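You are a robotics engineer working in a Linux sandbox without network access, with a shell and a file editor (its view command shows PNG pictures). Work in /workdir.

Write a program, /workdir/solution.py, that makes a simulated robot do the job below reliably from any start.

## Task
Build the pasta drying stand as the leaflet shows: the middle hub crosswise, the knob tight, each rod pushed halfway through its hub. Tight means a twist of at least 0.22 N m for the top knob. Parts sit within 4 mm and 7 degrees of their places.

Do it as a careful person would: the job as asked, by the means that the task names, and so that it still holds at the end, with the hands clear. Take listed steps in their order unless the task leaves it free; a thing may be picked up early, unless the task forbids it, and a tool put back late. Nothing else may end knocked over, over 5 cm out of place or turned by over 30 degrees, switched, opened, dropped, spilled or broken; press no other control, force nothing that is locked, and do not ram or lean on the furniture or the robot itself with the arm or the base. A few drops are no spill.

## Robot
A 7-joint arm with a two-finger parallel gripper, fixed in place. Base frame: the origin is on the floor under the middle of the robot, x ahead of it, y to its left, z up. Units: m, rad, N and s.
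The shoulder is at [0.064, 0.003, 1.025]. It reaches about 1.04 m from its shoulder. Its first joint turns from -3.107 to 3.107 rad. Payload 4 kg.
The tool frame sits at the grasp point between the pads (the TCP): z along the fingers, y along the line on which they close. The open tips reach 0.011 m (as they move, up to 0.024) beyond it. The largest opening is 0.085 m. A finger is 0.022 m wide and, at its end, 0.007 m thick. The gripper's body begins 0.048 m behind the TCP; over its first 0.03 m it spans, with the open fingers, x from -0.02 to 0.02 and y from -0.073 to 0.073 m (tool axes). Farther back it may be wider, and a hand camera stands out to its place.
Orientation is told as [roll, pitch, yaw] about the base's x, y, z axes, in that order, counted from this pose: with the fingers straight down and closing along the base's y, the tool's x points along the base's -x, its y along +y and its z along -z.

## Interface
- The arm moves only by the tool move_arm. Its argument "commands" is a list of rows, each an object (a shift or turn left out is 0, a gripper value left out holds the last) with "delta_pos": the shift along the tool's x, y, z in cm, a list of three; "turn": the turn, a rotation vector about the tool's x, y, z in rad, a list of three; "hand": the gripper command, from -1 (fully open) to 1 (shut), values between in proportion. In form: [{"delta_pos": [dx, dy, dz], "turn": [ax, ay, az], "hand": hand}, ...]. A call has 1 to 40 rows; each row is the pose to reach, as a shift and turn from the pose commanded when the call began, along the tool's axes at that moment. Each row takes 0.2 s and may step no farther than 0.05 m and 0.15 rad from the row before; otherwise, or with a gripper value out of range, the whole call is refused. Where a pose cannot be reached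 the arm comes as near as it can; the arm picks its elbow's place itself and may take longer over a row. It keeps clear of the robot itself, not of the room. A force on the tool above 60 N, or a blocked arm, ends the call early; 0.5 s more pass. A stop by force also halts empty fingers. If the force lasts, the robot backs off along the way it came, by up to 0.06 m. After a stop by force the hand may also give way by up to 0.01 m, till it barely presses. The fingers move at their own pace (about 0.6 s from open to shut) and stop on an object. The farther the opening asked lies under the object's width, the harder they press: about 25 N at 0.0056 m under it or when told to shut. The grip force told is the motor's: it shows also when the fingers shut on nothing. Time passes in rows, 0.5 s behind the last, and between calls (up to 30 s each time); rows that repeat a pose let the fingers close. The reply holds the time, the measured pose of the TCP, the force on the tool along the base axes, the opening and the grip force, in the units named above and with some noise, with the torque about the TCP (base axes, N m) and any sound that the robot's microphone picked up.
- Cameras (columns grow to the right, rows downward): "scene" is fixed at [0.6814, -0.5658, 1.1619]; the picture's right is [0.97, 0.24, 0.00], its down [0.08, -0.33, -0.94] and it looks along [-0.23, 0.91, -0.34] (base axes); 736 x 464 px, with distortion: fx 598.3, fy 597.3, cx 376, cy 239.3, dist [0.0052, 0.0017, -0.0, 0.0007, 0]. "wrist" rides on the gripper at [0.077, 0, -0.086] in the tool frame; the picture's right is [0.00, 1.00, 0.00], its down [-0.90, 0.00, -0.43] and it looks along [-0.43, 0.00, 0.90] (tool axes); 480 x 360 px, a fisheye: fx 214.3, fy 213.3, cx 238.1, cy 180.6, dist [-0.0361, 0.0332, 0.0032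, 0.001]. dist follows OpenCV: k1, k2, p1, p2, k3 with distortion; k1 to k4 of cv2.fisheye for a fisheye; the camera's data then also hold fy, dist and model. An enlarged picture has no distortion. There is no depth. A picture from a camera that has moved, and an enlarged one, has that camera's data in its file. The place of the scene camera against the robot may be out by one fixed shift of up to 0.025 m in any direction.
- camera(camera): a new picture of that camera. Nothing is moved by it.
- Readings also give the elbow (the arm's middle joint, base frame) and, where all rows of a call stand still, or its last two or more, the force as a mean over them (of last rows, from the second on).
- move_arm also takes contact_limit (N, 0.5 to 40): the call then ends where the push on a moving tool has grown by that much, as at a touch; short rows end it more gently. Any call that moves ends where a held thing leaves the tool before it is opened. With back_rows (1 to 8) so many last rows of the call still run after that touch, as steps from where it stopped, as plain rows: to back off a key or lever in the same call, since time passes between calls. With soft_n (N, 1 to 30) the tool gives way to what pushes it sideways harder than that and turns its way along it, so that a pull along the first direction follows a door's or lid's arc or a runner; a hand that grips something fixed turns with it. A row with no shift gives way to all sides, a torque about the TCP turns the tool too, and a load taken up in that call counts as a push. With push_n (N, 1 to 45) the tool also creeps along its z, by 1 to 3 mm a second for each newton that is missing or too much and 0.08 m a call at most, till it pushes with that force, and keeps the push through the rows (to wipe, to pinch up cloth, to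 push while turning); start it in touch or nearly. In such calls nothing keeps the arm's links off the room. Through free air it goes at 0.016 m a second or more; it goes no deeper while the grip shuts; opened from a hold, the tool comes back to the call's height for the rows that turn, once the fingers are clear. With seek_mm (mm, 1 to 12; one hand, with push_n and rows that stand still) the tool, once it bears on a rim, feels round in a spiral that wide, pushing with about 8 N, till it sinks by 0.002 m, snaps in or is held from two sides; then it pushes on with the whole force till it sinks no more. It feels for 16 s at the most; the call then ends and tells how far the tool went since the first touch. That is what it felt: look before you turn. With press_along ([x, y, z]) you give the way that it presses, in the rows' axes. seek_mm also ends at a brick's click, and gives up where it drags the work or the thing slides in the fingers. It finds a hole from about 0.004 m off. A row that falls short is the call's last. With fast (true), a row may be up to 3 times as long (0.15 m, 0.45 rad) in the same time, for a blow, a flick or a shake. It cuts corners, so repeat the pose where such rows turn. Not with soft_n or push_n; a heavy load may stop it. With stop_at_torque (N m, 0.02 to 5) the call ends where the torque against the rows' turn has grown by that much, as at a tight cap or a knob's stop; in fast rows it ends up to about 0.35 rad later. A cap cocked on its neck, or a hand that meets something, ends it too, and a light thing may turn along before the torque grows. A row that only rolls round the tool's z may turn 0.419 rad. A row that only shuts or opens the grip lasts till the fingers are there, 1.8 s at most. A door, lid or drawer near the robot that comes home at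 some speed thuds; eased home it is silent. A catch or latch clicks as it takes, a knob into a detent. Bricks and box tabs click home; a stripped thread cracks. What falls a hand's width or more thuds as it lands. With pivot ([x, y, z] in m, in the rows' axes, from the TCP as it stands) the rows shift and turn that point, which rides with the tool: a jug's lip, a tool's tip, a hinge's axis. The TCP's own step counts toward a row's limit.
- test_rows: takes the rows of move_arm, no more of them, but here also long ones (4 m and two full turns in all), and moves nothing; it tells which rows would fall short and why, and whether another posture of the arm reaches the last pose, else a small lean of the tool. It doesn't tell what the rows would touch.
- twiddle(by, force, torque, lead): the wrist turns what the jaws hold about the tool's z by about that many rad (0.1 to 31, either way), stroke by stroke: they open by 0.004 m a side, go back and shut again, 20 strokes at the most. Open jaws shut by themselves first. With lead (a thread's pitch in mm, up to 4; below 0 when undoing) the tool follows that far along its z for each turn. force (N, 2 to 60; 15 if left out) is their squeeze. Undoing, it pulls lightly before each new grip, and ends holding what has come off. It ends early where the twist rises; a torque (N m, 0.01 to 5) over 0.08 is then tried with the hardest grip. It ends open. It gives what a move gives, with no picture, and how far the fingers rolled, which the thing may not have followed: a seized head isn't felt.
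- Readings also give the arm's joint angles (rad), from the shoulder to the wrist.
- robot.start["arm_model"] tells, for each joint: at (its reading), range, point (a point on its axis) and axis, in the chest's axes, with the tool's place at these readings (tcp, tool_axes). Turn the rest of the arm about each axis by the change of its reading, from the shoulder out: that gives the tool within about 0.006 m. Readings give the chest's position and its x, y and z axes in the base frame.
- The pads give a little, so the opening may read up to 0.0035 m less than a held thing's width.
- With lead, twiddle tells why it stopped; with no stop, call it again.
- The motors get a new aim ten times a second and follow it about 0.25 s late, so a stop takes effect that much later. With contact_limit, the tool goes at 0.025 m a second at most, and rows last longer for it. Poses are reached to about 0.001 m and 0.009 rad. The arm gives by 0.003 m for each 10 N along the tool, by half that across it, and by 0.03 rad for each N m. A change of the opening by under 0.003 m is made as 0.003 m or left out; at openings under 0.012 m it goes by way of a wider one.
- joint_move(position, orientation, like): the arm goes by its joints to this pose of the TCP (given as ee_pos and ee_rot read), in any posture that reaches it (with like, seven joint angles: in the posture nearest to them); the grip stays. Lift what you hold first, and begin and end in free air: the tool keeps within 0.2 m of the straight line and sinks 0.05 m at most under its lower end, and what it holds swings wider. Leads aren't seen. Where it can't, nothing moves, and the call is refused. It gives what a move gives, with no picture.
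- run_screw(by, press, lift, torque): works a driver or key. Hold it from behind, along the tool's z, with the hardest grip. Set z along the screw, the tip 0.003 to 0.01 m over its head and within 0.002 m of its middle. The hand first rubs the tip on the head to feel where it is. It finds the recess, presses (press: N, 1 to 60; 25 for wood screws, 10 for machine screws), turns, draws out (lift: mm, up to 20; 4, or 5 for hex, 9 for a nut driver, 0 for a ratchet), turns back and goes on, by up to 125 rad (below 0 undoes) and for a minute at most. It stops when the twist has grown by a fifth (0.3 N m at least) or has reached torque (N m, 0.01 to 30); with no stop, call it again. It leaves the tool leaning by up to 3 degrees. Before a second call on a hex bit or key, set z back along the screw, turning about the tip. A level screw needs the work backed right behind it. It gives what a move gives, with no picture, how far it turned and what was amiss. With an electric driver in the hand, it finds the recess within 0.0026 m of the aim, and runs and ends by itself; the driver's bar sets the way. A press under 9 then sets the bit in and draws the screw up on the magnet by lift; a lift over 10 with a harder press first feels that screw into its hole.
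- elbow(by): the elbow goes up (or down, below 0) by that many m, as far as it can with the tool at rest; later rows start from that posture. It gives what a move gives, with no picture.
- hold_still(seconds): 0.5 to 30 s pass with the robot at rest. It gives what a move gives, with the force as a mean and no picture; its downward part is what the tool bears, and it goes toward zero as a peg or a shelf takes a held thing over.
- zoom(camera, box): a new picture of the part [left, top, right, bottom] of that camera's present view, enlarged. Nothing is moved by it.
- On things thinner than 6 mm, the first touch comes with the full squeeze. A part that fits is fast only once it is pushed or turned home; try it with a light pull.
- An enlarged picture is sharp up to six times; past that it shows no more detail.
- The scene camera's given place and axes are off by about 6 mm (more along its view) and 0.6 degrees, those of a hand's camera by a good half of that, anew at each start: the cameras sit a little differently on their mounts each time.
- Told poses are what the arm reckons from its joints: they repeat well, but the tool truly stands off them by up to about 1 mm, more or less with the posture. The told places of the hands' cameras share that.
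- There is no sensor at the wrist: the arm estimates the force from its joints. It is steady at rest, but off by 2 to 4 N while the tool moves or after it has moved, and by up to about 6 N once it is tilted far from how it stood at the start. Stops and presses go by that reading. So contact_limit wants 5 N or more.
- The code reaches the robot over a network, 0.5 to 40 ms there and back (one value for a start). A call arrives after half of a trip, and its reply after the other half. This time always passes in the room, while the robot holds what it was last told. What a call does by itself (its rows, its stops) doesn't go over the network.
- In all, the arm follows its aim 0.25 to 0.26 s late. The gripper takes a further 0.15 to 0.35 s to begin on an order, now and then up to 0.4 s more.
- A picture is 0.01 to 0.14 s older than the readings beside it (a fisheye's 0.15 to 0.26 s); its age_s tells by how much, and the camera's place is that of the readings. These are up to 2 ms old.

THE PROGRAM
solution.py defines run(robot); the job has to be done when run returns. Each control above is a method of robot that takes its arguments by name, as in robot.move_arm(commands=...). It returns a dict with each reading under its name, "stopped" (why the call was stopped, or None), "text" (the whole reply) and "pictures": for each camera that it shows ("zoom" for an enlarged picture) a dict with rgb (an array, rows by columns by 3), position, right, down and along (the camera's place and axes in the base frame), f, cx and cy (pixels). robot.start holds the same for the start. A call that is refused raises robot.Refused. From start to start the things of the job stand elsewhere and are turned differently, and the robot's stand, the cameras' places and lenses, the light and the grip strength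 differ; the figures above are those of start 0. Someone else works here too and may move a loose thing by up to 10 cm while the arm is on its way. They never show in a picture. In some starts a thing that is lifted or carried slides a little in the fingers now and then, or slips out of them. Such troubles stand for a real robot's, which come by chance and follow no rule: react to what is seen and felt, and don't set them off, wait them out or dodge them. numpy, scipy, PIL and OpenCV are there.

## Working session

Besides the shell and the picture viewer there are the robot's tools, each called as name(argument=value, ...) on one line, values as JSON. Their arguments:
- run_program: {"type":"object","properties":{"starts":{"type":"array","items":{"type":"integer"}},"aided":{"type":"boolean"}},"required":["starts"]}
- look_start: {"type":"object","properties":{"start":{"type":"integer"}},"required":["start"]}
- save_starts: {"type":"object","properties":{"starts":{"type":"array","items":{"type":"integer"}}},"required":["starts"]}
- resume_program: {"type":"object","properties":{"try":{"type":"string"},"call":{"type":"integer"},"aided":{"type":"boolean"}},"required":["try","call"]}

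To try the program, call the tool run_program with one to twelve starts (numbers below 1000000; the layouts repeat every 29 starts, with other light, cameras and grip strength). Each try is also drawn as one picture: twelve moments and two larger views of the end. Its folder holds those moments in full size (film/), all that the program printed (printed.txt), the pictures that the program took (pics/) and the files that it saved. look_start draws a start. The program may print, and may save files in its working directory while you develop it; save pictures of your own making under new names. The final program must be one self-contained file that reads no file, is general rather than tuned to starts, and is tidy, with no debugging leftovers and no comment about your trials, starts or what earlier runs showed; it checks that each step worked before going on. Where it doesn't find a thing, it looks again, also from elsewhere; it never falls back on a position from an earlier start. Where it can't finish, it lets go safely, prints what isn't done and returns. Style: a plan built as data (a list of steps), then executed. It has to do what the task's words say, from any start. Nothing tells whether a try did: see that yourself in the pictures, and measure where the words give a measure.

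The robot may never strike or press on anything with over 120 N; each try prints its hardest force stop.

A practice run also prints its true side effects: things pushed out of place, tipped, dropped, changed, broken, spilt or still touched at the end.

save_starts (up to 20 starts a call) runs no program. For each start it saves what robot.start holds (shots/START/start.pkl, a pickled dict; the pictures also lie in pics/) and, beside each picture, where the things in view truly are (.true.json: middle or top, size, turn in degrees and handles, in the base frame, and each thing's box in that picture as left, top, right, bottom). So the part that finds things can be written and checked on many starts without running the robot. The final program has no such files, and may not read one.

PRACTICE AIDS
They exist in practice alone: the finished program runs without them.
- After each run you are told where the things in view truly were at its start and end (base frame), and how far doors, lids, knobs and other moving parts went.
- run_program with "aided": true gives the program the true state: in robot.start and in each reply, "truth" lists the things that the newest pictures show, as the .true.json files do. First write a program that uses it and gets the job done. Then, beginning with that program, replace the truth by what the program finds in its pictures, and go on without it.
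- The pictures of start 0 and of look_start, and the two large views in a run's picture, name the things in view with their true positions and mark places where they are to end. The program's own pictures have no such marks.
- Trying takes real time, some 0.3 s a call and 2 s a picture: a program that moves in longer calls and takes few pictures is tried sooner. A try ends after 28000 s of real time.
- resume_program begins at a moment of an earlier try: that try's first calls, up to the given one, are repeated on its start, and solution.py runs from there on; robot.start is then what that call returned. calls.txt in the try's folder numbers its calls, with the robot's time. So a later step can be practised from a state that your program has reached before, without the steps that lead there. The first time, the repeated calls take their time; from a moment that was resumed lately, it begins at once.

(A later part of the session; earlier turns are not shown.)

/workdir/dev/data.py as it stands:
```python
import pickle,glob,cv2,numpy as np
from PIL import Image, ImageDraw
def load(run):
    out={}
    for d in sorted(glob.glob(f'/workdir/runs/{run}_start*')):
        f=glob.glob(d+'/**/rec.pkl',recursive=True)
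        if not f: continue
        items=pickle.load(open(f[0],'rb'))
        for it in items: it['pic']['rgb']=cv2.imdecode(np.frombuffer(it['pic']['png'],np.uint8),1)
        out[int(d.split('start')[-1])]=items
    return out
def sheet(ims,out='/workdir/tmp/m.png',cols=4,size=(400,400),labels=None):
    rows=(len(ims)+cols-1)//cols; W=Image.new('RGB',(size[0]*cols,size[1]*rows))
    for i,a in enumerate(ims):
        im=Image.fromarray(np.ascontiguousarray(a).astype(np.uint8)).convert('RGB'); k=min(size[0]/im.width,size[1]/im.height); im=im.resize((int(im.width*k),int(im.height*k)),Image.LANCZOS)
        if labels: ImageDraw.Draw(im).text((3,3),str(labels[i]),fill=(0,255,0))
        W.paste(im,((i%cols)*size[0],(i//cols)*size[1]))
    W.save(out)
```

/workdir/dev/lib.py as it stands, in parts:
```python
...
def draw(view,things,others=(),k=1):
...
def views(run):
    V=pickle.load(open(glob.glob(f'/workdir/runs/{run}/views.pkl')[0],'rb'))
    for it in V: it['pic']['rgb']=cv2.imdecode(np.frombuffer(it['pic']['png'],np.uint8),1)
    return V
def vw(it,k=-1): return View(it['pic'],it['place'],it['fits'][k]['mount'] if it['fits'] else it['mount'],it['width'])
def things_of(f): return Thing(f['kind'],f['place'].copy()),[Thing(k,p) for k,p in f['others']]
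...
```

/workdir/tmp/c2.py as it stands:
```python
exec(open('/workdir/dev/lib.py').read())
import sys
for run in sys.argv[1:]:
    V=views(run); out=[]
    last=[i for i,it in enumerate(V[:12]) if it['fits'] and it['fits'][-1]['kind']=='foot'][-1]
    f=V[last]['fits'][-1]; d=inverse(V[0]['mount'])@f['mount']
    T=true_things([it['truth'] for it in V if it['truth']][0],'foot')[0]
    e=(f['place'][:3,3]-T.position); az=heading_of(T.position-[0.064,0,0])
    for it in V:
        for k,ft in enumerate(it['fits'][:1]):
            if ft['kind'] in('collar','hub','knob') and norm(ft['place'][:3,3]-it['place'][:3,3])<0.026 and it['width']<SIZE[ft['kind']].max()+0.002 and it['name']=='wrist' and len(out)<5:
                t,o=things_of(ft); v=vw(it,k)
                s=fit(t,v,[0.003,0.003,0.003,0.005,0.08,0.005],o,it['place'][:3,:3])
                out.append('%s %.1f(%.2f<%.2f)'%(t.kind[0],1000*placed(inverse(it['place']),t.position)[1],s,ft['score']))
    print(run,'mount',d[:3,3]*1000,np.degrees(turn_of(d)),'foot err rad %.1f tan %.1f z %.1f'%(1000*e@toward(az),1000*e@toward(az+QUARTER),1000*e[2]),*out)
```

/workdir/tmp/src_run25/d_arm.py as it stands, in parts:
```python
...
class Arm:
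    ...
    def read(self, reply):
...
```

```bash
cd /workdir && python3 tmp/c2.py 029_start16 029_start14; for r in 029_start16 029_start14; do echo == $r; grep -E "TROUBLE|!!|=====" runs/$r/log.txt | cut -c1-220; done
```

```text
029_start16 mount [ 0.4  -2.15  3.22] [ 0.    0.   -0.33] foot err rad 0.0 tan -1.0 z -0.1 c 0.1(0.87<0.87) h -0.3(0.84<0.91) c 0.1(0.89<0.90) h 0.2(0.91<0.92) c 0.4(0.84<0.82)
029_start14 mount [ 1.73 -0.68  6.67] [-0.08  0.06 -0.2 ] foot err rad 0.7 tan 0.5 z -0.5 c 0.2(0.91<0.90) h -0.2(0.89<0.89) c 0.1(0.76<0.77) h 0.2(0.82<0.84) c 0.0(0.89<0.86)
== 029_start16
   0.0 #0  carry_out ===== find the foot and the parts (real 0)
 102.5 #96  carry_out ===== put the first collar on the post (real 108)
 140.4 #121    !! move_arm  thud [0.4018, 0.4297, 0.9926] 0.04  
 145.4 #126  carry_out ===== put the lowest hub on the post (real 132)
 186.9 #153    !! move_arm  thud [0.4079, 0.4268, 1.0037] 0.0547  
 192.0 #158  carry_out ===== put the second collar on the post (real 169)
 234.8 #189  carry_out ===== put the middle hub on the post, crosswise (real 199)
 278.8 #219  carry_out ===== put the third collar on the post (real 238)
 316.3 #246  carry_out ===== put the top hub on the post (real 260)
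 360.4 #277  carry_out ===== screw the knob on, tight (real 300)
 462.8 #308    !! twiddle  None [0.4056, 0.4319, 1.0427] 0.0547 15.708 [1.154, 0.62, 0.522, 1.054, -0.283, 1.522, -2.946]
 539.0 #315    !! twiddle  None [0.4055, 0.4315, 1.0417] 0.0547 15.533 [1.107, 0.614, 0.422, 1.045, -0.227, 1.52, -2.824]
 597.6 #318    !! twiddle the twist at the wrist rose to the torque asked for None [0.4053, 0.4322, 1.0439] 0.056 6.789 [0.667, 0.658, -0.499, 1.0, 0.295, 1.55, 1.025]
 607.1 #325  carry_out ===== push the first rod of the lowest hub halfway through (real 528)
 678.3 #378  carry_out ===== push the second rod of the lowest hub halfway through (real 599)
 750.4 #434  carry_out ===== push the first rod of the middle hub halfway through (real 669)
 828.6 #495  carry_out ===== push the second rod of the middle hub halfway through (real 741)
 903.0 #552  carry_out ===== push the first rod of the top hub halfway through (real 810)
 976.1 #608  carry_out ===== push the second rod of the top hub halfway through (real 873)
1050.4 #667  carry_out ===== see that every rod is still halfway through (real 944)
1072.3 #687  carry_out ===== draw the hand clear (real 961)
== 029_start14
   0.0 #0  carry_out ===== find the foot and the parts (real 0)
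  88.7 #69  carry_out ===== put the first collar on the post (real 71)
 126.1 #94    !! move_arm  thud [0.3777, 0.4307, 0.9924] 0.0404  
 131.2 #99  carry_out ===== put the lowest hub on the post (real 100)
 169.2 #125    !! move_arm  thud [0.3789, 0.4304, 1.0028] 0.0549  
 174.3 #130  carry_out ===== put the second collar on the post (real 136)
 214.8 #160  carry_out ===== put the middle hub on the post, crosswise (real 166)
 261.2 #192  carry_out ===== put the third collar on the post (real 205)
 305.9 #223  carry_out ===== put the top hub on the post (real 235)
 350.4 #256  carry_out ===== screw the knob on, tight (real 266)
 452.0 #287    !! twiddle  None [0.3748, 0.434, 1.0418] 0.0549 15.533 [1.159, 0.565, 0.408, 1.127, -0.211, 1.48, -2.813]
 527.3 #294    !! twiddle  None [0.3745, 0.4337, 1.0414] 0.0549 15.533 [1.155, 0.565, 0.389, 1.126, -0.187, 1.482, -2.843]
 582.2 #301    !! twiddle the twist at the wrist rose to the torque asked for None [0.3754, 0.4338, 1.0429] 0.0549 7.47 [0.853, 0.564, -0.148, 1.105, 0.063, 1.473, -0.639]
 590.9 #308  carry_out ===== push the first rod of the lowest hub halfway through (real 483)
 662.7 #364  carry_out ===== push the second rod of the lowest hub halfway through (real 551)
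 738.7 #422  carry_out ===== push the first rod of the middle hub halfway through (real 628)
 817.2 #481  carry_out ===== push the second rod of the middle hub halfway through (real 702)
 897.2 #540  carry_out ===== push the first rod of the top hub halfway through (real 773)
 975.5 #600  carry_out ===== push the second rod of the top hub halfway through (real 840)
1053.2 #661  carry_out ===== see that every rod is still halfway through (real 905)
1073.9 #681  carry_out ===== draw the hand clear (real 923)
```

run_program(starts=[118,100,17,119,124,18,19,21,22,23,24,25], aided=true)

```text
start 118: the program ran to its end; ended at 1128 s after 716 calls; force stops 0; side effects: none; picture: runs/030_start118/film.png
truly, at the start (base frame, m): marble foot middle [0.466, 0.326, 0.89], turned -134.0 degrees; collar middle [0.275, 0.561, 0.77], turned 28.0 degrees; hub middle [0.137, 0.466, 0.766], turned -40.0 degrees; collar middle [0.175, 0.378, 0.77], turned 43.0 degrees; hub middle [0.201, 0.529, 0.766], turned -46.0 degrees; collar middle [0.334, 0.551, 0.77], turned -25.0 degrees; hub middle [0.219, 0.621, 0.766], turned 9.0 degrees; drying rod middle [0.537, 0.21, 0.771], turned -45.0 degrees; drying rod middle [0.563, 0.184, 0.771], turned -45.0 degrees; drying rod middle [0.589, 0.157, 0.771], turned -45.0 degrees; drying rod middle [0.615, 0.131, 0.771], turned -45.0 degrees; drying rod middle [0.641, 0.104, 0.771], turned -45.0 degrees; drying rod middle [0.667, 0.078, 0.771], turned -45.0 degrees; top knob middle [0.279, 0.271, 0.769], turned 106.0 degrees; pasta board middle [0.412, 0.337, 0.756], turned -45.0 degrees
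truly, at the end (base frame, m): marble foot middle [0.466, 0.326, 0.89], turned -134.0 degrees; collar middle [0.467, 0.325, 0.968], turned 45.0 degrees; hub middle [0.467, 0.326, 0.936], turned -135.0 degrees; collar middle [0.466, 0.326, 0.84], turned 47.0 degrees; hub middle [0.466, 0.326, 0.872], turned -47.0 degrees; collar middle [0.467, 0.325, 0.904], turned -45.0 degrees; hub middle [0.467, 0.326, 1.0], turned -45.0 degrees; drying rod middle [0.451, 0.34, 0.871], turned -47.0 degrees; drying rod middle [0.48, 0.311, 0.871], turned -47.0 degrees; drying rod middle [0.481, 0.34, 0.935], turned -135.0 degrees; drying rod middle [0.453, 0.312, 0.935], turned 45.0 degrees; drying rod middle [0.48, 0.311, 0.999], turned -45.0 degrees; drying rod middle [0.452, 0.34, 0.999], turned -45.0 degrees; top knob middle [0.466, 0.326, 1.031], turned 89.0 degrees; pasta board middle [0.412, 0.337, 0.756], turned -45.0 degrees
put the top hub on the post: the part slipped out of the fingers
The stand is built.

start 100: the program ran to its end; ended at 806 s after 641 calls; force stops 0; side effects: pasta knob on the floor; picture: runs/030_start100/film.png
truly, at the start (base frame, m): marble foot middle [0.417, 0.555, 0.89], turned -36.0 degrees; collar middle [0.231, 0.57, 0.77], turned 125.0 degrees; hub middle [0.108, 0.637, 0.766], turned -40.0 degrees; collar middle [0.268, 0.523, 0.77], turned -43.0 degrees; hub middle [0.207, 0.712, 0.766], turned 113.0 degrees; collar middle [0.242, 0.64, 0.77], turned -47.0 degrees; hub middle [0.239, 0.796, 0.766], turned 163.0 degrees; drying rod middle [0.509, 0.383, 0.771], turned -45.0 degrees; drying rod middle [0.535, 0.357, 0.771], turned -45.0 degrees; drying rod middle [0.561, 0.331, 0.771], turned -45.0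 degrees; drying rod middle [0.587, 0.304, 0.771], turned -45.0 degrees; drying rod middle [0.613, 0.278, 0.771], turned -45.0 degrees; drying rod middle [0.639, 0.252, 0.771], turned -45.0 degrees; top knob middle [0.256, 0.464, 0.769], turned 112.0 degrees
truly, at the end (base frame, m): marble foot middle [0.417, 0.555, 0.89], turned -36.0 degrees; collar middle [0.417, 0.555, 0.84], turned 54.0 degrees; hub middle [0.417, 0.555, 0.936], turned -127.0 degrees; collar middle [0.417, 0.556, 0.904], turned -35.0 degrees; hub middle [0.417, 0.555, 0.872], turned 145.0 degrees; collar middle [0.416, 0.555, 0.968], turned -35.0 degrees; hub middle [0.417, 0.555, 1.0], turned 145.0 degrees; drying rod middle [0.509, 0.383, 0.771], turned -45.0 degrees; drying rod middle [0.535, 0.357, 0.771], turned -45.0 degrees; drying rod middle [0.561, 0.331, 0.771], turned -45.0 degrees; drying rod middle [0.587, 0.304, 0.771], turned -45.0 degrees; drying rod middle [0.613, 0.278, 0.771], turned -45.0 degrees; drying rod middle [0.639, 0.252, 0.771], turned -45.0 degrees
screw the knob on, tight: the stand is not where it was
screw the knob on, tight: the stand is not where it was
screw the knob on, tight: the stand is not where it was
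screw the knob on, tight: the stand is not where it was
screw the knob on, tight: the stand is not where it was
screw the knob on, tight: the part slipped out of the fingers
screw the knob on, tight: no knob can be taken
screw the knob on, tight: no knob can be taken
screw the knob on, tight: no knob can be taken
screw the knob on, tight: no knob can be taken
screw the knob on, tight: no knob can be taken
screw the knob on, tight: no knob can be taken
Not done: screw the knob on, tight; push the first rod of the lowest hub halfway through; push the second rod of the lowest hub halfway through; push the first rod of the middle hub halfway through; push the second rod of the middle hub halfway through; push the first rod of the top hub halfway through; push the second rod of the top hub halfway through; see that every rod is still halfway through

start 17: the program ran to its end; ended at 1080 s after 669 calls; force stops 0; side effects: none; picture: runs/030_start17/film.png
truly, at the start (base frame, m): marble foot middle [0.559, 0.339, 0.89], turned 142.0 degrees; collar middle [0.352, 0.276, 0.77], turned -16.0 degrees; hub middle [0.228, 0.445, 0.766], turned -40.0 degrees; collar middle [0.459, 0.453, 0.77], turned 9.0 degrees; hub middle [0.291, 0.509, 0.766], turned -46.0 degrees; collar middle [0.441, 0.552, 0.77], turned -58.0 degrees; hub middle [0.317, 0.605, 0.766], turned -72.0 degrees; drying rod middle [0.631, 0.194, 0.771], turned -45.0 degrees; drying rod middle [0.657, 0.168, 0.771], turned -45.0 degrees; drying rod middle [0.684, 0.142, 0.771], turned -45.0 degrees; drying rod middle [0.71, 0.116, 0.771], turned -45.0 degrees; drying rod middle [0.736, 0.09, 0.771], turned -45.0 degrees; drying rod middle [0.763, 0.064, 0.771], turned -45.0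 degrees; top knob middle [0.319, 0.379, 0.769], turned 118.0 degrees; pasta board middle [0.504, 0.319, 0.756], turned -45.0 degrees
truly, at the end (base frame, m): marble foot middle [0.559, 0.339, 0.89], turned 142.0 degrees; collar middle [0.559, 0.34, 0.84], turned -38.0 degrees; hub middle [0.559, 0.339, 0.936], turned 52.0 degrees; collar middle [0.559, 0.339, 0.904], turned -38.0 degrees; hub middle [0.558, 0.339, 0.872], turned -38.0 degrees; collar middle [0.558, 0.339, 0.968], turned -38.0 degrees; hub middle [0.559, 0.339, 1.0], turned 142.0 degrees; drying rod middle [0.543, 0.351, 0.871], turned -38.0 degrees; drying rod middle [0.574, 0.326, 0.871], turned -38.0 degrees; drying rod middle [0.547, 0.322, 0.935], turned -128.0 degrees; drying rod middle [0.572, 0.354, 0.935], turned -128.0 degrees; drying rod middle [0.575, 0.326, 0.999], turned -38.0 degrees; drying rod middle [0.544, 0.351, 0.999], turned -38.0 degrees; top knob middle [0.559, 0.339, 1.031], turned 72.0 degrees; pasta board middle [0.504, 0.319, 0.756], turned -45.0 degrees
The stand is built.

start 119: the program ran to its end; ended at 1253 s after 703 calls; force stops 0; side effects: none; picture: runs/030_start119/film.png
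truly, at the start (base frame, m): marble foot middle [0.489, 0.304, 0.89], turned -139.0 degrees; collar middle [0.17, 0.378, 0.77], turned 26.0 degrees; hub middle [0.152, 0.456, 0.766], turned -40.0 degrees; collar middle [0.335, 0.471, 0.77], turned -135.0 degrees; hub middle [0.216, 0.52, 0.766], turned -46.0 degrees; collar middle [0.302, 0.655, 0.77], turned -52.0 degrees; hub middle [0.238, 0.576, 0.766], turned 133.0 degrees; drying rod middle [0.554, 0.203, 0.771], turned -45.0 degrees; drying rod middle [0.58, 0.177, 0.771], turned -45.0 degrees; drying rod middle [0.606, 0.151, 0.771], turned -45.0 degrees; drying rod middle [0.632, 0.124, 0.771], turned -45.0 degrees; drying rod middle [0.658, 0.098, 0.771], turned -45.0 degrees; drying rod middle [0.684, 0.072, 0.771], turned -45.0 degrees; top knob middle [0.396, 0.181, 0.769], turned -30.0 degrees; pasta board middle [0.428, 0.329, 0.756], turned -45.0 degrees; pasta stand leaflet middle [0.611, 0.512, 0.873], turned -45.0 degrees
truly, at the end (base frame, m): marble foot middle [0.489, 0.304, 0.89], turned -139.0 degrees; collar middle [0.489, 0.304, 0.968], turned 41.0 degrees; hub middle [0.49, 0.304, 0.872], turned -49.0 degrees; collar middle [0.489, 0.304, 0.84], turned -139.0 degrees; hub middle [0.49, 0.304, 0.936], turned -140.0 degrees; collar middle [0.49, 0.304, 0.904], turned -50.0 degrees; hub middle [0.489, 0.304, 1.0], turned 131.0 degrees; drying rod middle [0.476, 0.318, 0.871], turned -49.0 degrees; drying rod middle [0.502, 0.288, 0.871], turned -49.0 degrees; drying rod middle [0.505, 0.316, 0.935], turned -140.0 degrees; drying rod middle [0.475, 0.291, 0.935], turned 39.0 degrees; drying rod middle [0.477, 0.32, 0.999], turned -49.0 degrees; drying rod middle [0.682, 0.07, 0.771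], turned -45.0 degrees; top knob middle [0.489, 0.304, 1.031], turned -81.0 degrees; pasta board middle [0.428, 0.329, 0.756], turned -45.0 degrees
push the second rod of the top hub halfway through: the part slipped out of the fingers
push the second rod of the top hub halfway through: no rod can be taken
push the second rod of the top hub halfway through: no rod can be taken
push the second rod of the top hub halfway through: no rod can be taken
push the second rod of the top hub halfway through: no rod can be taken
push the second rod of the top hub halfway through: no rod can be taken
push the second rod of the top hub halfway through: no rod can be taken
push the second rod of the top hub halfway through: no rod can be taken
push the second rod of the top hub halfway through: no rod can be taken
push the second rod of the top hub halfway through: no rod can be taken
push the second rod of the top hub halfway through: no rod can be taken
push the second rod of the top hub halfway through: no rod can be taken
Not done: push the second rod of the top hub halfway through; see that every rod is still halfway through

start 124: the program ran to its end; ended at 1196 s after 724 calls; force stops 0; side effects: none; picture: runs/030_start124/film.png
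truly, at the start (base frame, m): marble foot middle [0.43, 0.257, 0.89], turned -28.0 degrees; collar middle [0.285, 0.534, 0.77], turned -32.0 degrees; hub middle [0.091, 0.408, 0.766], turned 54.0 degrees; collar middle [0.317, 0.339, 0.77], turned 139.0 degrees; hub middle [0.18, 0.484, 0.766], turned -46.0 degrees; collar middle [0.361, 0.593, 0.753], turned 28.0 degrees; hub middle [0.204, 0.566, 0.766], turned -88.0 degrees; drying rod middle [0.518, 0.168, 0.771], turned -45.0 degrees; drying rod middle [0.544, 0.141, 0.771], turned -45.0 degrees; drying rod middle [0.571, 0.115, 0.771], turned -45.0 degrees; drying rod middle [0.597, 0.089, 0.771], turned -45.0 degrees; drying rod middle [0.623, 0.063, 0.771], turned -45.0 degrees; drying rod middle [0.649, 0.037, 0.771], turned -45.0 degrees; top knob middle [0.277, 0.199, 0.769], turned -78.0 degrees
truly, at the end (base frame, m): marble foot middle [0.43, 0.257, 0.89], turned -29.0 degrees; collar middle [0.43, 0.257, 0.904], turned -30.0 degrees; hub middle [0.43, 0.257, 1.0], turned -29.0 degrees; collar middle [0.43, 0.257, 0.84], turned 150.0 degrees; hub middle [0.43, 0.257, 0.872], turned -30.0 degrees; collar middle [0.43, 0.257, 0.968], turned 151.0 degrees; hub middle [0.43, 0.257, 0.936], turned -119.0 degrees; drying rod middle [0.413, 0.266, 0.871], turned -30.0 degrees; drying rod middle [0.448, 0.247, 0.871], turned -30.0 degrees; drying rod middle [0.44, 0.275, 0.935], turned -119.0 degrees; drying rod middle [0.419, 0.239, 0.935], turned -119.0 degrees; drying rod middle [0.448, 0.247, 0.999], turned -30.0 degrees; drying rod middle [0.412, 0.266, 0.999], turned -29.0 degrees; top knob middle [0.43, 0.257, 1.031], turned -113.0 degrees; pasta board middle [0.392, 0.293, 0.756], turned -45.0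 degrees
put the third collar on the post: the part slipped out of the fingers
The stand is built.

start 18: the program ran to its end; ended at 1180 s after 749 calls; force stops 0; side effects: none; picture: runs/030_start18/film.png
truly, at the start (base frame, m): marble foot middle [0.455, 0.448, 0.89], turned -154.0 degrees; collar middle [0.314, 0.563, 0.77], turned -81.0 degrees; hub middle [0.152, 0.598, 0.766], turned -40.0 degrees; collar middle [0.284, 0.711, 0.77], turned -102.0 degrees; hub middle [0.216, 0.661, 0.766], turned -46.0 degrees; collar middle [0.156, 0.711, 0.77], turned 100.0 degrees; hub middle [0.262, 0.815, 0.766], turned 121.0 degrees; drying rod middle [0.554, 0.344, 0.771], turned -45.0 degrees; drying rod middle [0.58, 0.318, 0.771], turned -45.0 degrees; drying rod middle [0.606, 0.292, 0.771], turned -45.0 degrees; drying rod middle [0.632, 0.266, 0.771], turned -45.0 degrees; drying rod middle [0.658, 0.24, 0.771], turned -45.0 degrees; drying rod middle [0.684, 0.214, 0.771], turned -45.0 degrees; top knob middle [0.285, 0.411, 0.769], turned 34.0 degrees
truly, at the end (base frame, m): marble foot middle [0.455, 0.448, 0.89], turned -154.0 degrees; collar middle [0.455, 0.448, 0.84], turned -64.0 degrees; hub middle [0.456, 0.448, 0.872], turned 118.0 degrees; collar middle [0.455, 0.449, 0.904], turned -154.0 degrees; hub middle [0.456, 0.449, 0.936], turned -156.0 degrees; collar middle [0.456, 0.448, 0.968], turned 115.0 degrees; hub middle [0.456, 0.448, 1.0], turned 115.0 degrees; drying rod middle [0.464, 0.43, 0.871], turned -63.0 degrees; drying rod middle [0.446, 0.465, 0.871], turned -63.0 degrees; drying rod middle [0.474, 0.457, 0.935], turned 25.0 degrees; drying rod middle [0.437, 0.44, 0.935], turned 25.0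 degrees; drying rod middle [0.448, 0.466, 0.999], turned -65.0 degrees; drying rod middle [0.465, 0.43, 0.999], turned -64.0 degrees; top knob middle [0.455, 0.448, 1.031], turned 9.0 degrees
put the top hub on the post: the stand is not where it was
put the top hub on the post: the stand is not where it was
The stand is built.

start 19: the program ran to its end; ended at 1080 s after 680 calls; force stops 0; side effects: none; picture: runs/030_start19/film.png
truly, at the start (base frame, m): marble foot middle [0.496, 0.315, 0.89], turned 147.0 degrees; collar middle [0.496, 0.497, 0.77], turned 168.0 degrees; hub middle [0.146, 0.476, 0.766], turned 165.0 degrees; collar middle [0.323, 0.301, 0.77], turned -135.0 degrees; hub middle [0.353, 0.614, 0.766], turned -80.0 degrees; collar middle [0.24, 0.668, 0.77], turned 146.0 degrees; hub middle [0.288, 0.704, 0.766], turned -46.0 degrees; drying rod middle [0.589, 0.238, 0.771], turned -45.0 degrees; drying rod middle [0.615, 0.212, 0.771], turned -45.0 degrees; drying rod middle [0.641, 0.186, 0.771], turned -45.0 degrees; drying rod middle [0.668, 0.16, 0.771], turned -45.0 degrees; drying rod middle [0.694, 0.134, 0.771], turned -45.0 degrees; drying rod middle [0.72, 0.107, 0.771], turned -45.0 degrees; top knob middle [0.275, 0.35, 0.769], turned 163.0 degrees; pasta board middle [0.463, 0.364, 0.756], turned -45.0 degrees
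truly, at the end (base frame, m): marble foot middle [0.496, 0.315, 0.89], turned 147.0 degrees; collar middle [0.496, 0.315, 0.84], turned 145.0 degrees; hub middle [0.496, 0.315, 0.872], turned 145.0 degrees; collar middle [0.496, 0.315, 0.904], turned -122.0 degrees; hub middle [0.496, 0.315, 0.936], turned -122.0 degrees; collar middle [0.496, 0.315, 0.968], turned 147.0 degrees; hub middle [0.496, 0.314, 1.0], turned 147.0 degrees; drying rod middle [0.48, 0.326, 0.871], turned -35.0 degrees; drying rod middle [0.513, 0.303, 0.871], turned -35.0 degrees; drying rod middle [0.507, 0.331, 0.935], turned -123.0 degrees; drying rod middle [0.484, 0.298, 0.935], turned -122.0 degrees; drying rod middle [0.513, 0.303, 0.999], turned -33.0 degrees; drying rod middle [0.478, 0.324, 0.999], turned -33.0 degrees; top knob middle [0.496, 0.315, 1.031], turned 140.0 degrees; pasta board middle [0.463, 0.364, 0.756], turned -45.0 degrees
The stand is built.

start 21: the program ran to its end; ended at 1063 s after 636 calls; force stops 0; side effects: none; picture: runs/030_start21/film.png
truly, at the start (base frame, m): marble foot middle [0.376, 0.48, 0.89], turned 127.0 degrees; collar middle [0.221, 0.8, 0.77], turned -67.0 degrees; hub middle [0.098, 0.574, 0.766], turned -40.0 degrees; collar middle [0.208, 0.574, 0.77], turned 50.0 degrees; hub middle [0.162, 0.638, 0.766], turned -46.0 degrees; collar middle [0.033, 0.633, 0.77], turned -165.0 degrees; hub middle [0.223, 0.675, 0.766], turned -86.0 degrees; drying rod middle [0.498, 0.318, 0.771], turned -45.0 degrees; drying rod middle [0.524, 0.292, 0.771], turned -45.0 degrees; drying rod middle [0.55, 0.266, 0.771], turned -45.0 degrees; drying rod middle [0.576, 0.239, 0.771], turned -45.0 degrees; drying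 rod middle [0.602, 0.213, 0.771], turned -45.0 degrees; drying rod middle [0.628, 0.187, 0.771], turned -45.0 degrees; top knob middle [0.191, 0.478, 0.769], turned -106.0 degrees; pasta board middle [0.373, 0.445, 0.756], turned -45.0 degrees
truly, at the end (base frame, m): marble foot middle [0.376, 0.48, 0.89], turned 127.0 degrees; collar middle [0.376, 0.481, 0.968], turned -54.0 degrees; hub middle [0.376, 0.48, 1.0], turned -54.0 degrees; collar middle [0.376, 0.48, 0.84], turned 131.0 degrees; hub middle [0.376, 0.48, 0.936], turned -143.0 degrees; collar middle [0.376, 0.48, 0.904], turned -143.0 degrees; hub middle [0.376, 0.48, 0.872], turned -49.0 degrees; drying rod middle [0.498, 0.318, 0.771], turned -45.0 degrees; drying rod middle [0.524, 0.292, 0.771], turned -45.0 degrees; drying rod middle [0.55, 0.266, 0.771], turned -45.0 degrees; drying rod middle [0.576, 0.239, 0.771], turned -45.0 degrees; drying rod middle [0.602, 0.213, 0.771], turned -45.0 degrees; drying rod middle [0.628, 0.187, 0.771], turned -45.0 degrees; top knob middle [0.376, 0.48, 1.031], turned -135.0 degrees; pasta board middle [0.373, 0.445, 0.756], turned -45.0 degrees
push the first rod of the lowest hub halfway through: the stand is not where it was
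push the first rod of the lowest hub halfway through: the stand is not where it was
push the first rod of the lowest hub halfway through: the stand is not where it was
push the first rod of the lowest hub halfway through: the stand is not where it was
push the first rod of the lowest hub halfway through: the stand is not where it was
push the first rod of the lowest hub halfway through: the stand is not where it was
push the first rod of the lowest hub halfway through: the stand is not where it was
push the first rod of the lowest hub halfway through: the stand is not where it was
push the first rod of the lowest hub halfway through: the stand is not where it was
push the first rod of the lowest hub halfway through: the stand is not where it was
push the first rod of the lowest hub halfway through: the stand is not where it was
push the first rod of the lowest hub halfway through: the stand is not where it was
Not done: push the first rod of the lowest hub halfway through; push the second rod of the lowest hub halfway through; push the first rod of the middle hub halfway through; push the second rod of the middle hub halfway through; push the first rod of the top hub halfway through; push the second rod of the top hub halfway through; see that every rod is still halfway through

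start 22: the program ran to its end; ended at 1111 s after 708 calls; force stops 0; side effects: none; picture: runs/030_start22/film.png
truly, at the start (base frame, m): marble foot middle [0.397, 0.387, 0.89], turned -136.0 degrees; collar middle [0.235, 0.327, 0.77], turned 27.0 degrees; hub middle [0.144, 0.45, 0.766], turned -118.0 degrees; collar middle [0.376, 0.631, 0.758], turned 162.0 degrees; hub middle [0.334, 0.562, 0.766], turned 80.0 degrees; collar middle [0.26, 0.595, 0.77], turned -129.0 degrees; hub middle [0.31, 0.661, 0.766], turned 86.0 degrees; drying rod middle [0.554, 0.203, 0.771], turned -45.0 degrees; drying rod middle [0.58, 0.177, 0.771], turned -45.0 degrees; drying rod middle [0.606, 0.151, 0.771], turned -45.0 degrees; drying rod middle [0.632, 0.124, 0.771], turned -45.0 degrees; drying rod middle [0.658, 0.098, 0.771], turned -45.0 degrees; drying rod middle [0.684, 0.072, 0.771], turned -45.0 degrees; top knob middle [0.366, 0.211, 0.769], turned -179.0 degrees; pasta board middle [0.428, 0.329, 0.756], turned -45.0 degrees; pasta stand leaflet middle [0.61, 0.515, 0.873], turned -45.0 degrees
truly, at the end (base frame, m): marble foot middle [0.397, 0.387, 0.89], turned -136.0 degrees; collar middle [0.397, 0.387, 0.904], turned 43.0 degrees; hub middle [0.397, 0.387, 1.0], turned -46.0 degrees; collar middle [0.397, 0.387, 0.968], turned 133.0 degrees; hub middle [0.397, 0.387, 0.872], turned 134.0 degrees; collar middle [0.397, 0.387, 0.84], turned -138.0 degrees; hub middle [0.397, 0.387, 0.936], turned 44.0 degrees; drying rod middle [0.384, 0.402, 0.871], turned -46.0 degrees; drying rod middle [0.411, 0.372, 0.871], turned -47.0 degrees; drying rod middle [0.412, 0.401, 0.935], turned 44.0 degrees; drying rod middle [0.383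, 0.373, 0.935], turned 44.0 degrees; drying rod middle [0.384, 0.401, 0.999], turned -47.0 degrees; drying rod middle [0.411, 0.372, 0.999], turned -47.0 degrees; top knob middle [0.397, 0.387, 1.031], turned 133.0 degrees; pasta board middle [0.428, 0.329, 0.756], turned -45.0 degrees
screw the knob on, tight: the stand is not where it was
screw the knob on, tight: the stand is not where it was
screw the knob on, tight: the stand is not where it was
screw the knob on, tight: the stand is not where it was
The stand is built.

start 23: the program ran to its end; ended at 1129 s after 702 calls; force stops 0; side effects: none; picture: runs/030_start23/film.png
truly, at the start (base frame, m): marble foot middle [0.486, 0.433, 0.89], turned 141.0 degrees; collar middle [0.316, 0.374, 0.77], turned -65.0 degrees; hub middle [0.223, 0.527, 0.766], turned -40.0 degrees; collar middle [0.43, 0.57, 0.77], turned -15.0 degrees; hub middle [0.286, 0.59, 0.766], turned -46.0 degrees; collar middle [0.376, 0.584, 0.77], turned 173.0 degrees; hub middle [0.339, 0.699, 0.766], turned 138.0 degrees; drying rod middle [0.624, 0.274, 0.771], turned -45.0 degrees; drying rod middle [0.651, 0.247, 0.771], turned -45.0 degrees; drying rod middle [0.677, 0.221, 0.771], turned -45.0 degrees; drying rod middle [0.703, 0.195, 0.771], turned -45.0 degrees; drying rod middle [0.729, 0.169, 0.771], turned -45.0 degrees; drying rod middle [0.755, 0.143, 0.771], turned -45.0 degrees; top knob middle [0.455, 0.248, 0.769], turned -121.0 degrees
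truly, at the end (base frame, m): marble foot middle [0.486, 0.433, 0.89], turned 141.0 degrees; collar middle [0.486, 0.433, 0.968], turned -130.0 degrees; hub middle [0.486, 0.433, 0.936], turned 50.0 degrees; collar middle [0.486, 0.434, 0.84], turned -39.0 degrees; hub middle [0.486, 0.434, 0.872], turned -38.0 degrees; collar middle [0.485, 0.433, 0.904], turned 142.0 degrees; hub middle [0.486, 0.433, 1.0], turned -40.0 degrees; drying rod middle [0.471, 0.446, 0.871], turned -39.0 degrees; drying rod middle [0.502, 0.421, 0.871], turned -38.0 degrees; drying rod middle [0.474, 0.417, 0.935], turned -130.0 degrees; drying rod middle [0.499, 0.448, 0.935], turned -129.0 degrees; drying rod middle [0.502, 0.42, 0.999], turned -40.0 degrees; drying rod middle [0.471, 0.446, 0.999], turned -39.0 degrees; top knob middle [0.486, 0.433, 1.031], turned -161.0 degrees
push the first rod of the lowest hub halfway through: the rod has slid too far in the fingers
push the second rod of the top hub halfway through: the rod has slid too far in the fingers
The stand is built.

start 24: the program ran to its end; ended at 545 s after 410 calls; force stops 0; side effects: none; picture: runs/030_start24/film.png
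truly, at the start (base frame, m): marble foot middle [0.499, 0.371, 0.89], turned 112.0 degrees; collar middle [0.321, 0.704, 0.77], turned -109.0 degrees; hub middle [0.168, 0.469, 0.766], turned 97.0 degrees; collar middle [0.235, 0.396, 0.77], turned -91.0 degrees; hub middle [0.251, 0.555, 0.766], turned -46.0 degrees; collar middle [0.278, 0.359, 0.77], turned -154.0 degrees; hub middle [0.365, 0.648, 0.766], turned 88.0 degrees; drying rod middle [0.589, 0.238, 0.771], turned -45.0 degrees; drying rod middle [0.615, 0.212, 0.771], turned -45.0 degrees; drying rod middle [0.641, 0.186, 0.771], turned -45.0 degrees; drying rod middle [0.668, 0.16, 0.771], turned -45.0 degrees; drying rod middle [0.694, 0.134, 0.771], turned -45.0 degrees; drying rod middle [0.72, 0.107, 0.771], turned -45.0 degrees; top knob middle [0.339, 0.301, 0.769], turned 32.0 degrees; pasta board middle [0.463, 0.364, 0.756], turned -45.0 degrees
truly, at the end (base frame, m): marble foot middle [0.499, 0.371, 0.89], turned 112.0 degrees; collar middle [0.499, 0.371, 0.968], turned -159.0 degrees; hub middle [0.5, 0.371, 1.0], turned 111.0 degrees; collar middle [0.499, 0.371, 0.84], turned -68.0 degrees; hub middle [0.5, 0.37, 0.872], turned 111.0 degrees; collar middle [0.499, 0.371, 0.904], turned -157.0 degrees; hub middle [0.499, 0.371, 0.936], turned 21.0 degrees; drying rod middle [0.589, 0.238, 0.771], turned -45.0 degrees; drying rod middle [0.615, 0.212, 0.771], turned -45.0 degrees; drying rod middle [0.641, 0.186, 0.771], turned -45.0 degrees; drying rod middle [0.668, 0.16, 0.771], turned -45.0 degrees; drying rod middle [0.694, 0.134, 0.771], turned -45.0 degrees; drying rod middle [0.72, 0.107, 0.771], turned -45.0 degrees; top knob middle [0.299, 0.416, 0.769], turned -42.0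 degrees; pasta board middle [0.463, 0.364, 0.756], turned -45.0 degrees
screw the knob on, tight: the stand is not where it was
screw the knob on, tight: the stand is not where it was
screw the knob on, tight: the stand is not where it was
screw the knob on, tight: the stand is not where it was
screw the knob on, tight: the stand is not where it was
screw the knob on, tight: the stand is not where it was
screw the knob on, tight: the stand is not where it was
screw the knob on, tight: the stand is not where it was
screw the knob on, tight: the stand is not where it was
screw the knob on, tight: the stand is not where it was
screw the knob on, tight: the stand is not where it was
screw the knob on, tight: the stand is not where it was
Not done: screw the knob on, tight; push the first rod of the lowest hub halfway through; push the second rod of the lowest hub halfway through; push the first rod of the middle hub halfway through; push the second rod of the middle hub halfway through; push the first rod of the top hub halfway through; push the second rod of the top hub halfway through; see that every rod is still halfway through

start 25: the program ran to its end; ended at 1044 s after 656 calls; force stops 0; side effects: none; picture: runs/030_start25/film.png
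truly, at the start (base frame, m): marble foot middle [0.323, 0.427, 0.89], turned -122.0 degrees; collar middle [0.194, 0.628, 0.77], turned 92.0 degrees; hub middle [0.02, 0.471, 0.766], turned -16.0 degrees; collar middle [0.138, 0.589, 0.77], turned 130.0 degrees; hub middle [0.099, 0.554, 0.766], turned -46.0 degrees; collar middle [0.488, 0.361, 0.77], turned -173.0 degrees; hub middle [0.123, 0.682, 0.766], turned -102.0 degrees; drying rod middle [0.438, 0.239, 0.771], turned -45.0 degrees; drying rod middle [0.464, 0.213, 0.771], turned -45.0 degrees; drying rod middle [0.49, 0.187, 0.771], turned -45.0 degrees; drying rod middle [0.517, 0.161, 0.771], turned -45.0 degrees; drying rod middle [0.543, 0.135, 0.771], turned -45.0 degrees; drying rod middle [0.569, 0.109, 0.771], turned -45.0 degrees; top knob middle [0.269, 0.246, 0.769], turned 161.0 degrees
truly, at the end (base frame, m): marble foot middle [0.322, 0.427, 0.89], turned -122.0 degrees; collar middle [0.323, 0.427, 0.84], turned 55.0 degrees; hub middle [0.322, 0.427, 1.0], turned -32.0 degrees; collar middle [0.322, 0.426, 0.904], turned 147.0 degrees; hub middle [0.323, 0.426, 0.936], turned -123.0 degrees; collar middle [0.323, 0.427, 0.968], turned -122.0 degrees; hub middle [0.322, 0.427, 0.872], turned 147.0 degrees; drying rod middle [0.339, 0.415, 0.871], turned -33.0 degrees; drying rod middle [0.305, 0.438, 0.871], turned -33.0 degrees; drying rod middle [0.333, 0.443, 0.935], turned 58.0 degrees; drying rod middle [0.312, 0.41, 0.935], turned 58.0 degrees; drying rod middle [0.305, 0.437, 0.999], turned -32.0 degrees; drying rod middle [0.339, 0.415, 0.999], turned -33.0 degrees; top knob middle [0.322, 0.427, 1.031], turned 128.0 degrees; pasta board middle [0.311, 0.364, 0.756], turned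 -45.0 degrees
put the lowest hub on the post: the part slipped out of the fingers
The stand is built.
```

```bash
cd /workdir && for r in 100 24 22 18; do echo == $r; grep -B1 -E "TROUBLE the stand" runs/030_start$r/log.txt | grep -v TROUBLE | grep -v '^--' | head -4 | cut -c1-200; grep -E " fit v[0-9]+ foot" runs/030_start$r/log.txt | awk '{printf "%s:%s ", $4,$6}' ; echo; done; echo == 21; grep -B3 -E "TROUBLE the stand" runs/030_start21/log.txt | head -12 | cut -c1-200
```

```text
== 100
 331.3 #238    fit v48 foot 0.31 [417.1 555.2 751.8] moved [0.1 0.3 0. ] [ 0.  0. -0.] err [ 0.1  0.2 -0.2] tilt 0
 337.7 #245    fit v51 foot 0.26 [417.  554.7 751.8] moved [ 0.  -0.4  0. ] [0. 0. 0.] err [ 0.  -0.3 -0.2] tilt 0
 375.2 #271    fit v56 foot 0.28 [417.4 555.6 751.8] moved [0.2 0.3 0. ] [ 0.  0. -0.] err [ 0.4  0.6 -0.2] tilt 0
 382.0 #278    fit v59 foot 0.27 [417.1 555.1 751.8] moved [ 0.2 -0.4  0. ] [0. 0. 0.] err [ 0.1  0.1 -0.2] tilt 0
v5:0.85 v5:0.91 v5:0.91 v28:0.92 v28:0.88 v30:0.91 v33:0.95 v36:0.96 v39:0.90 v42:0.92 v45:0.95 v48:0.31 v51:0.26 v56:0.28 v59:0.27 v62:0.28 
== 24
 335.9 #245    fit v46 foot 0.40 [499.5 370.7 752.2] moved [0.2 0.  0. ] [0. 0. 0.] err [ 0.5 -0.3  0.2] tilt 0
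 343.0 #252    fit v49 foot 0.40 [499.4 370.4 752.2] moved [-0.  -0.2  0. ] [ 0.  0. -0.] err [ 0.4 -0.6  0.2] tilt 0
 378.8 #278    fit v54 foot 0.39 [499.4 370.5 752.2] moved [ 0.2 -0.2  0. ] [0. 0. 0.] err [ 0.4 -0.5  0.2] tilt 0
 385.5 #285    fit v57 foot 0.36 [499.2 370.5 752.2] moved [-0.1 -0.2  0. ] [0. 0. 0.] err [ 0.2 -0.5  0.2] tilt 0
v6:0.89 v6:0.89 v6:0.89 v26:0.92 v26:0.91 v28:0.90 v31:0.83 v34:0.94 v37:0.82 v40:0.88 v43:0.88 v46:0.40 v49:0.40 v54:0.39 v57:0.36 v60:0.40 v65:0.41 v68:0.38 v71:0.38 v76:0.35 v79:0.38 v82:0.40 v87:0.38 
== 22
 354.6 #255    fit v49 foot 0.39 [396.6 386.6 752.2] moved [-0.2  0.1  0. ] [ 0.  0. -0.] err [-0.4 -0.4  0.2] tilt 0
 361.2 #262    fit v52 foot 0.43 [396.7 386.4 752.2] moved [-0.2 -0.5  0. ] [ 0.  0. -0.] err [-0.3 -0.6  0.2] tilt 0
 402.1 #290    fit v57 foot 0.39 [396.7 386.6 752.2] moved [-0.3 -0.1  0. ] [ 0.  0. -0.] err [-0.3 -0.4  0.2] tilt 0
 409.1 #297    fit v60 foot 0.39 [396.6 386.6 752.2] moved [-0.3  0.4  0. ] [0. 0. 0.] err [-0.4 -0.4  0.2] tilt 0
v6:0.80 v6:0.92 v6:0.93 v29:0.91 v29:0.86 v31:0.95 v34:0.89 v37:0.96 v40:0.89 v43:0.98 v46:0.93 v49:0.39 v52:0.43 v57:0.39 v60:0.39 v63:0.92 
== 18
 353.9 #256    fit v54 foot 0.45 [455.8 448.1 752.4] moved [ 0.2 -0.1  0. ] [ 0.  0. -0.] err [0.8 0.1 0.4] tilt 0
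 384.4 #278    fit v58 foot 0.42 [455.5 448.  752.4] moved [-0.1 -0.1  0. ] [ 0.  0. -0.] err [0.5 0.  0.4] tilt 0
v6:0.89 v6:0.89 v6:0.89 v37:0.91 v37:0.93 v39:0.85 v42:0.84 v45:0.89 v48:0.83 v51:0.91 v54:0.45 v58:0.42 v63:0.92 v66:0.76 
== 21
 653.5 #338     close_on rod [510 330 783] [45  0 16] w 0.010 cost 6.20
 658.8 #341    go [228 397 959] [36  0 16]
 667.0 #347    best/1 v70 hub 0.48 [377.5 481.5 872.3] moved [1. 1. 0.] [0.  0.  2.1] err [1.5 1.5 0.3] tilt 0
 667.0 #347    TROUBLE the stand is not where it was
--
 685.7 #363    fetch 
 685.7 #363    go [211 441 959] [20  0 16]
 696.7 #370    best/1 v77 hub 0.09 [377.  479.8 872.3] moved [ 0.2 -0.3  0. ] [0.  0.  0.1] err [ 1.  -0.2  0.3] tilt 0
 696.7 #370    TROUBLE the stand is not where it was
--
 730.3 #393     close_on rod [510 330 784] [44  0 16] w 0.010 cost 6.15
 735.7 #396    go [285 337 958] [64  0 16]
```

```bash
cd /workdir && cat > tmp/s1.py <<'E'
exec(open('/workdir/dev/lib.py').read())
ims=[];lab=[]
for r,ids in (('100',[48,45]),('24',[46]),('22',[49,63]),('18',[54]),('21',[70,77])):
    V=views('030_start'+r)
    for i in ids:
        it=V[i]; v=vw(it); t,o=things_of(it['fits'][-1]); ims.append(draw(v,[t],o)); lab.append('%s v%d %s %.2f'%(r,i,t.kind,it['fits'][-1]['score']))
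sheet(ims,cols=4,size=(460,460),labels=lab)
E
python3 tmp/s1.py
```

```text
(no output)
```

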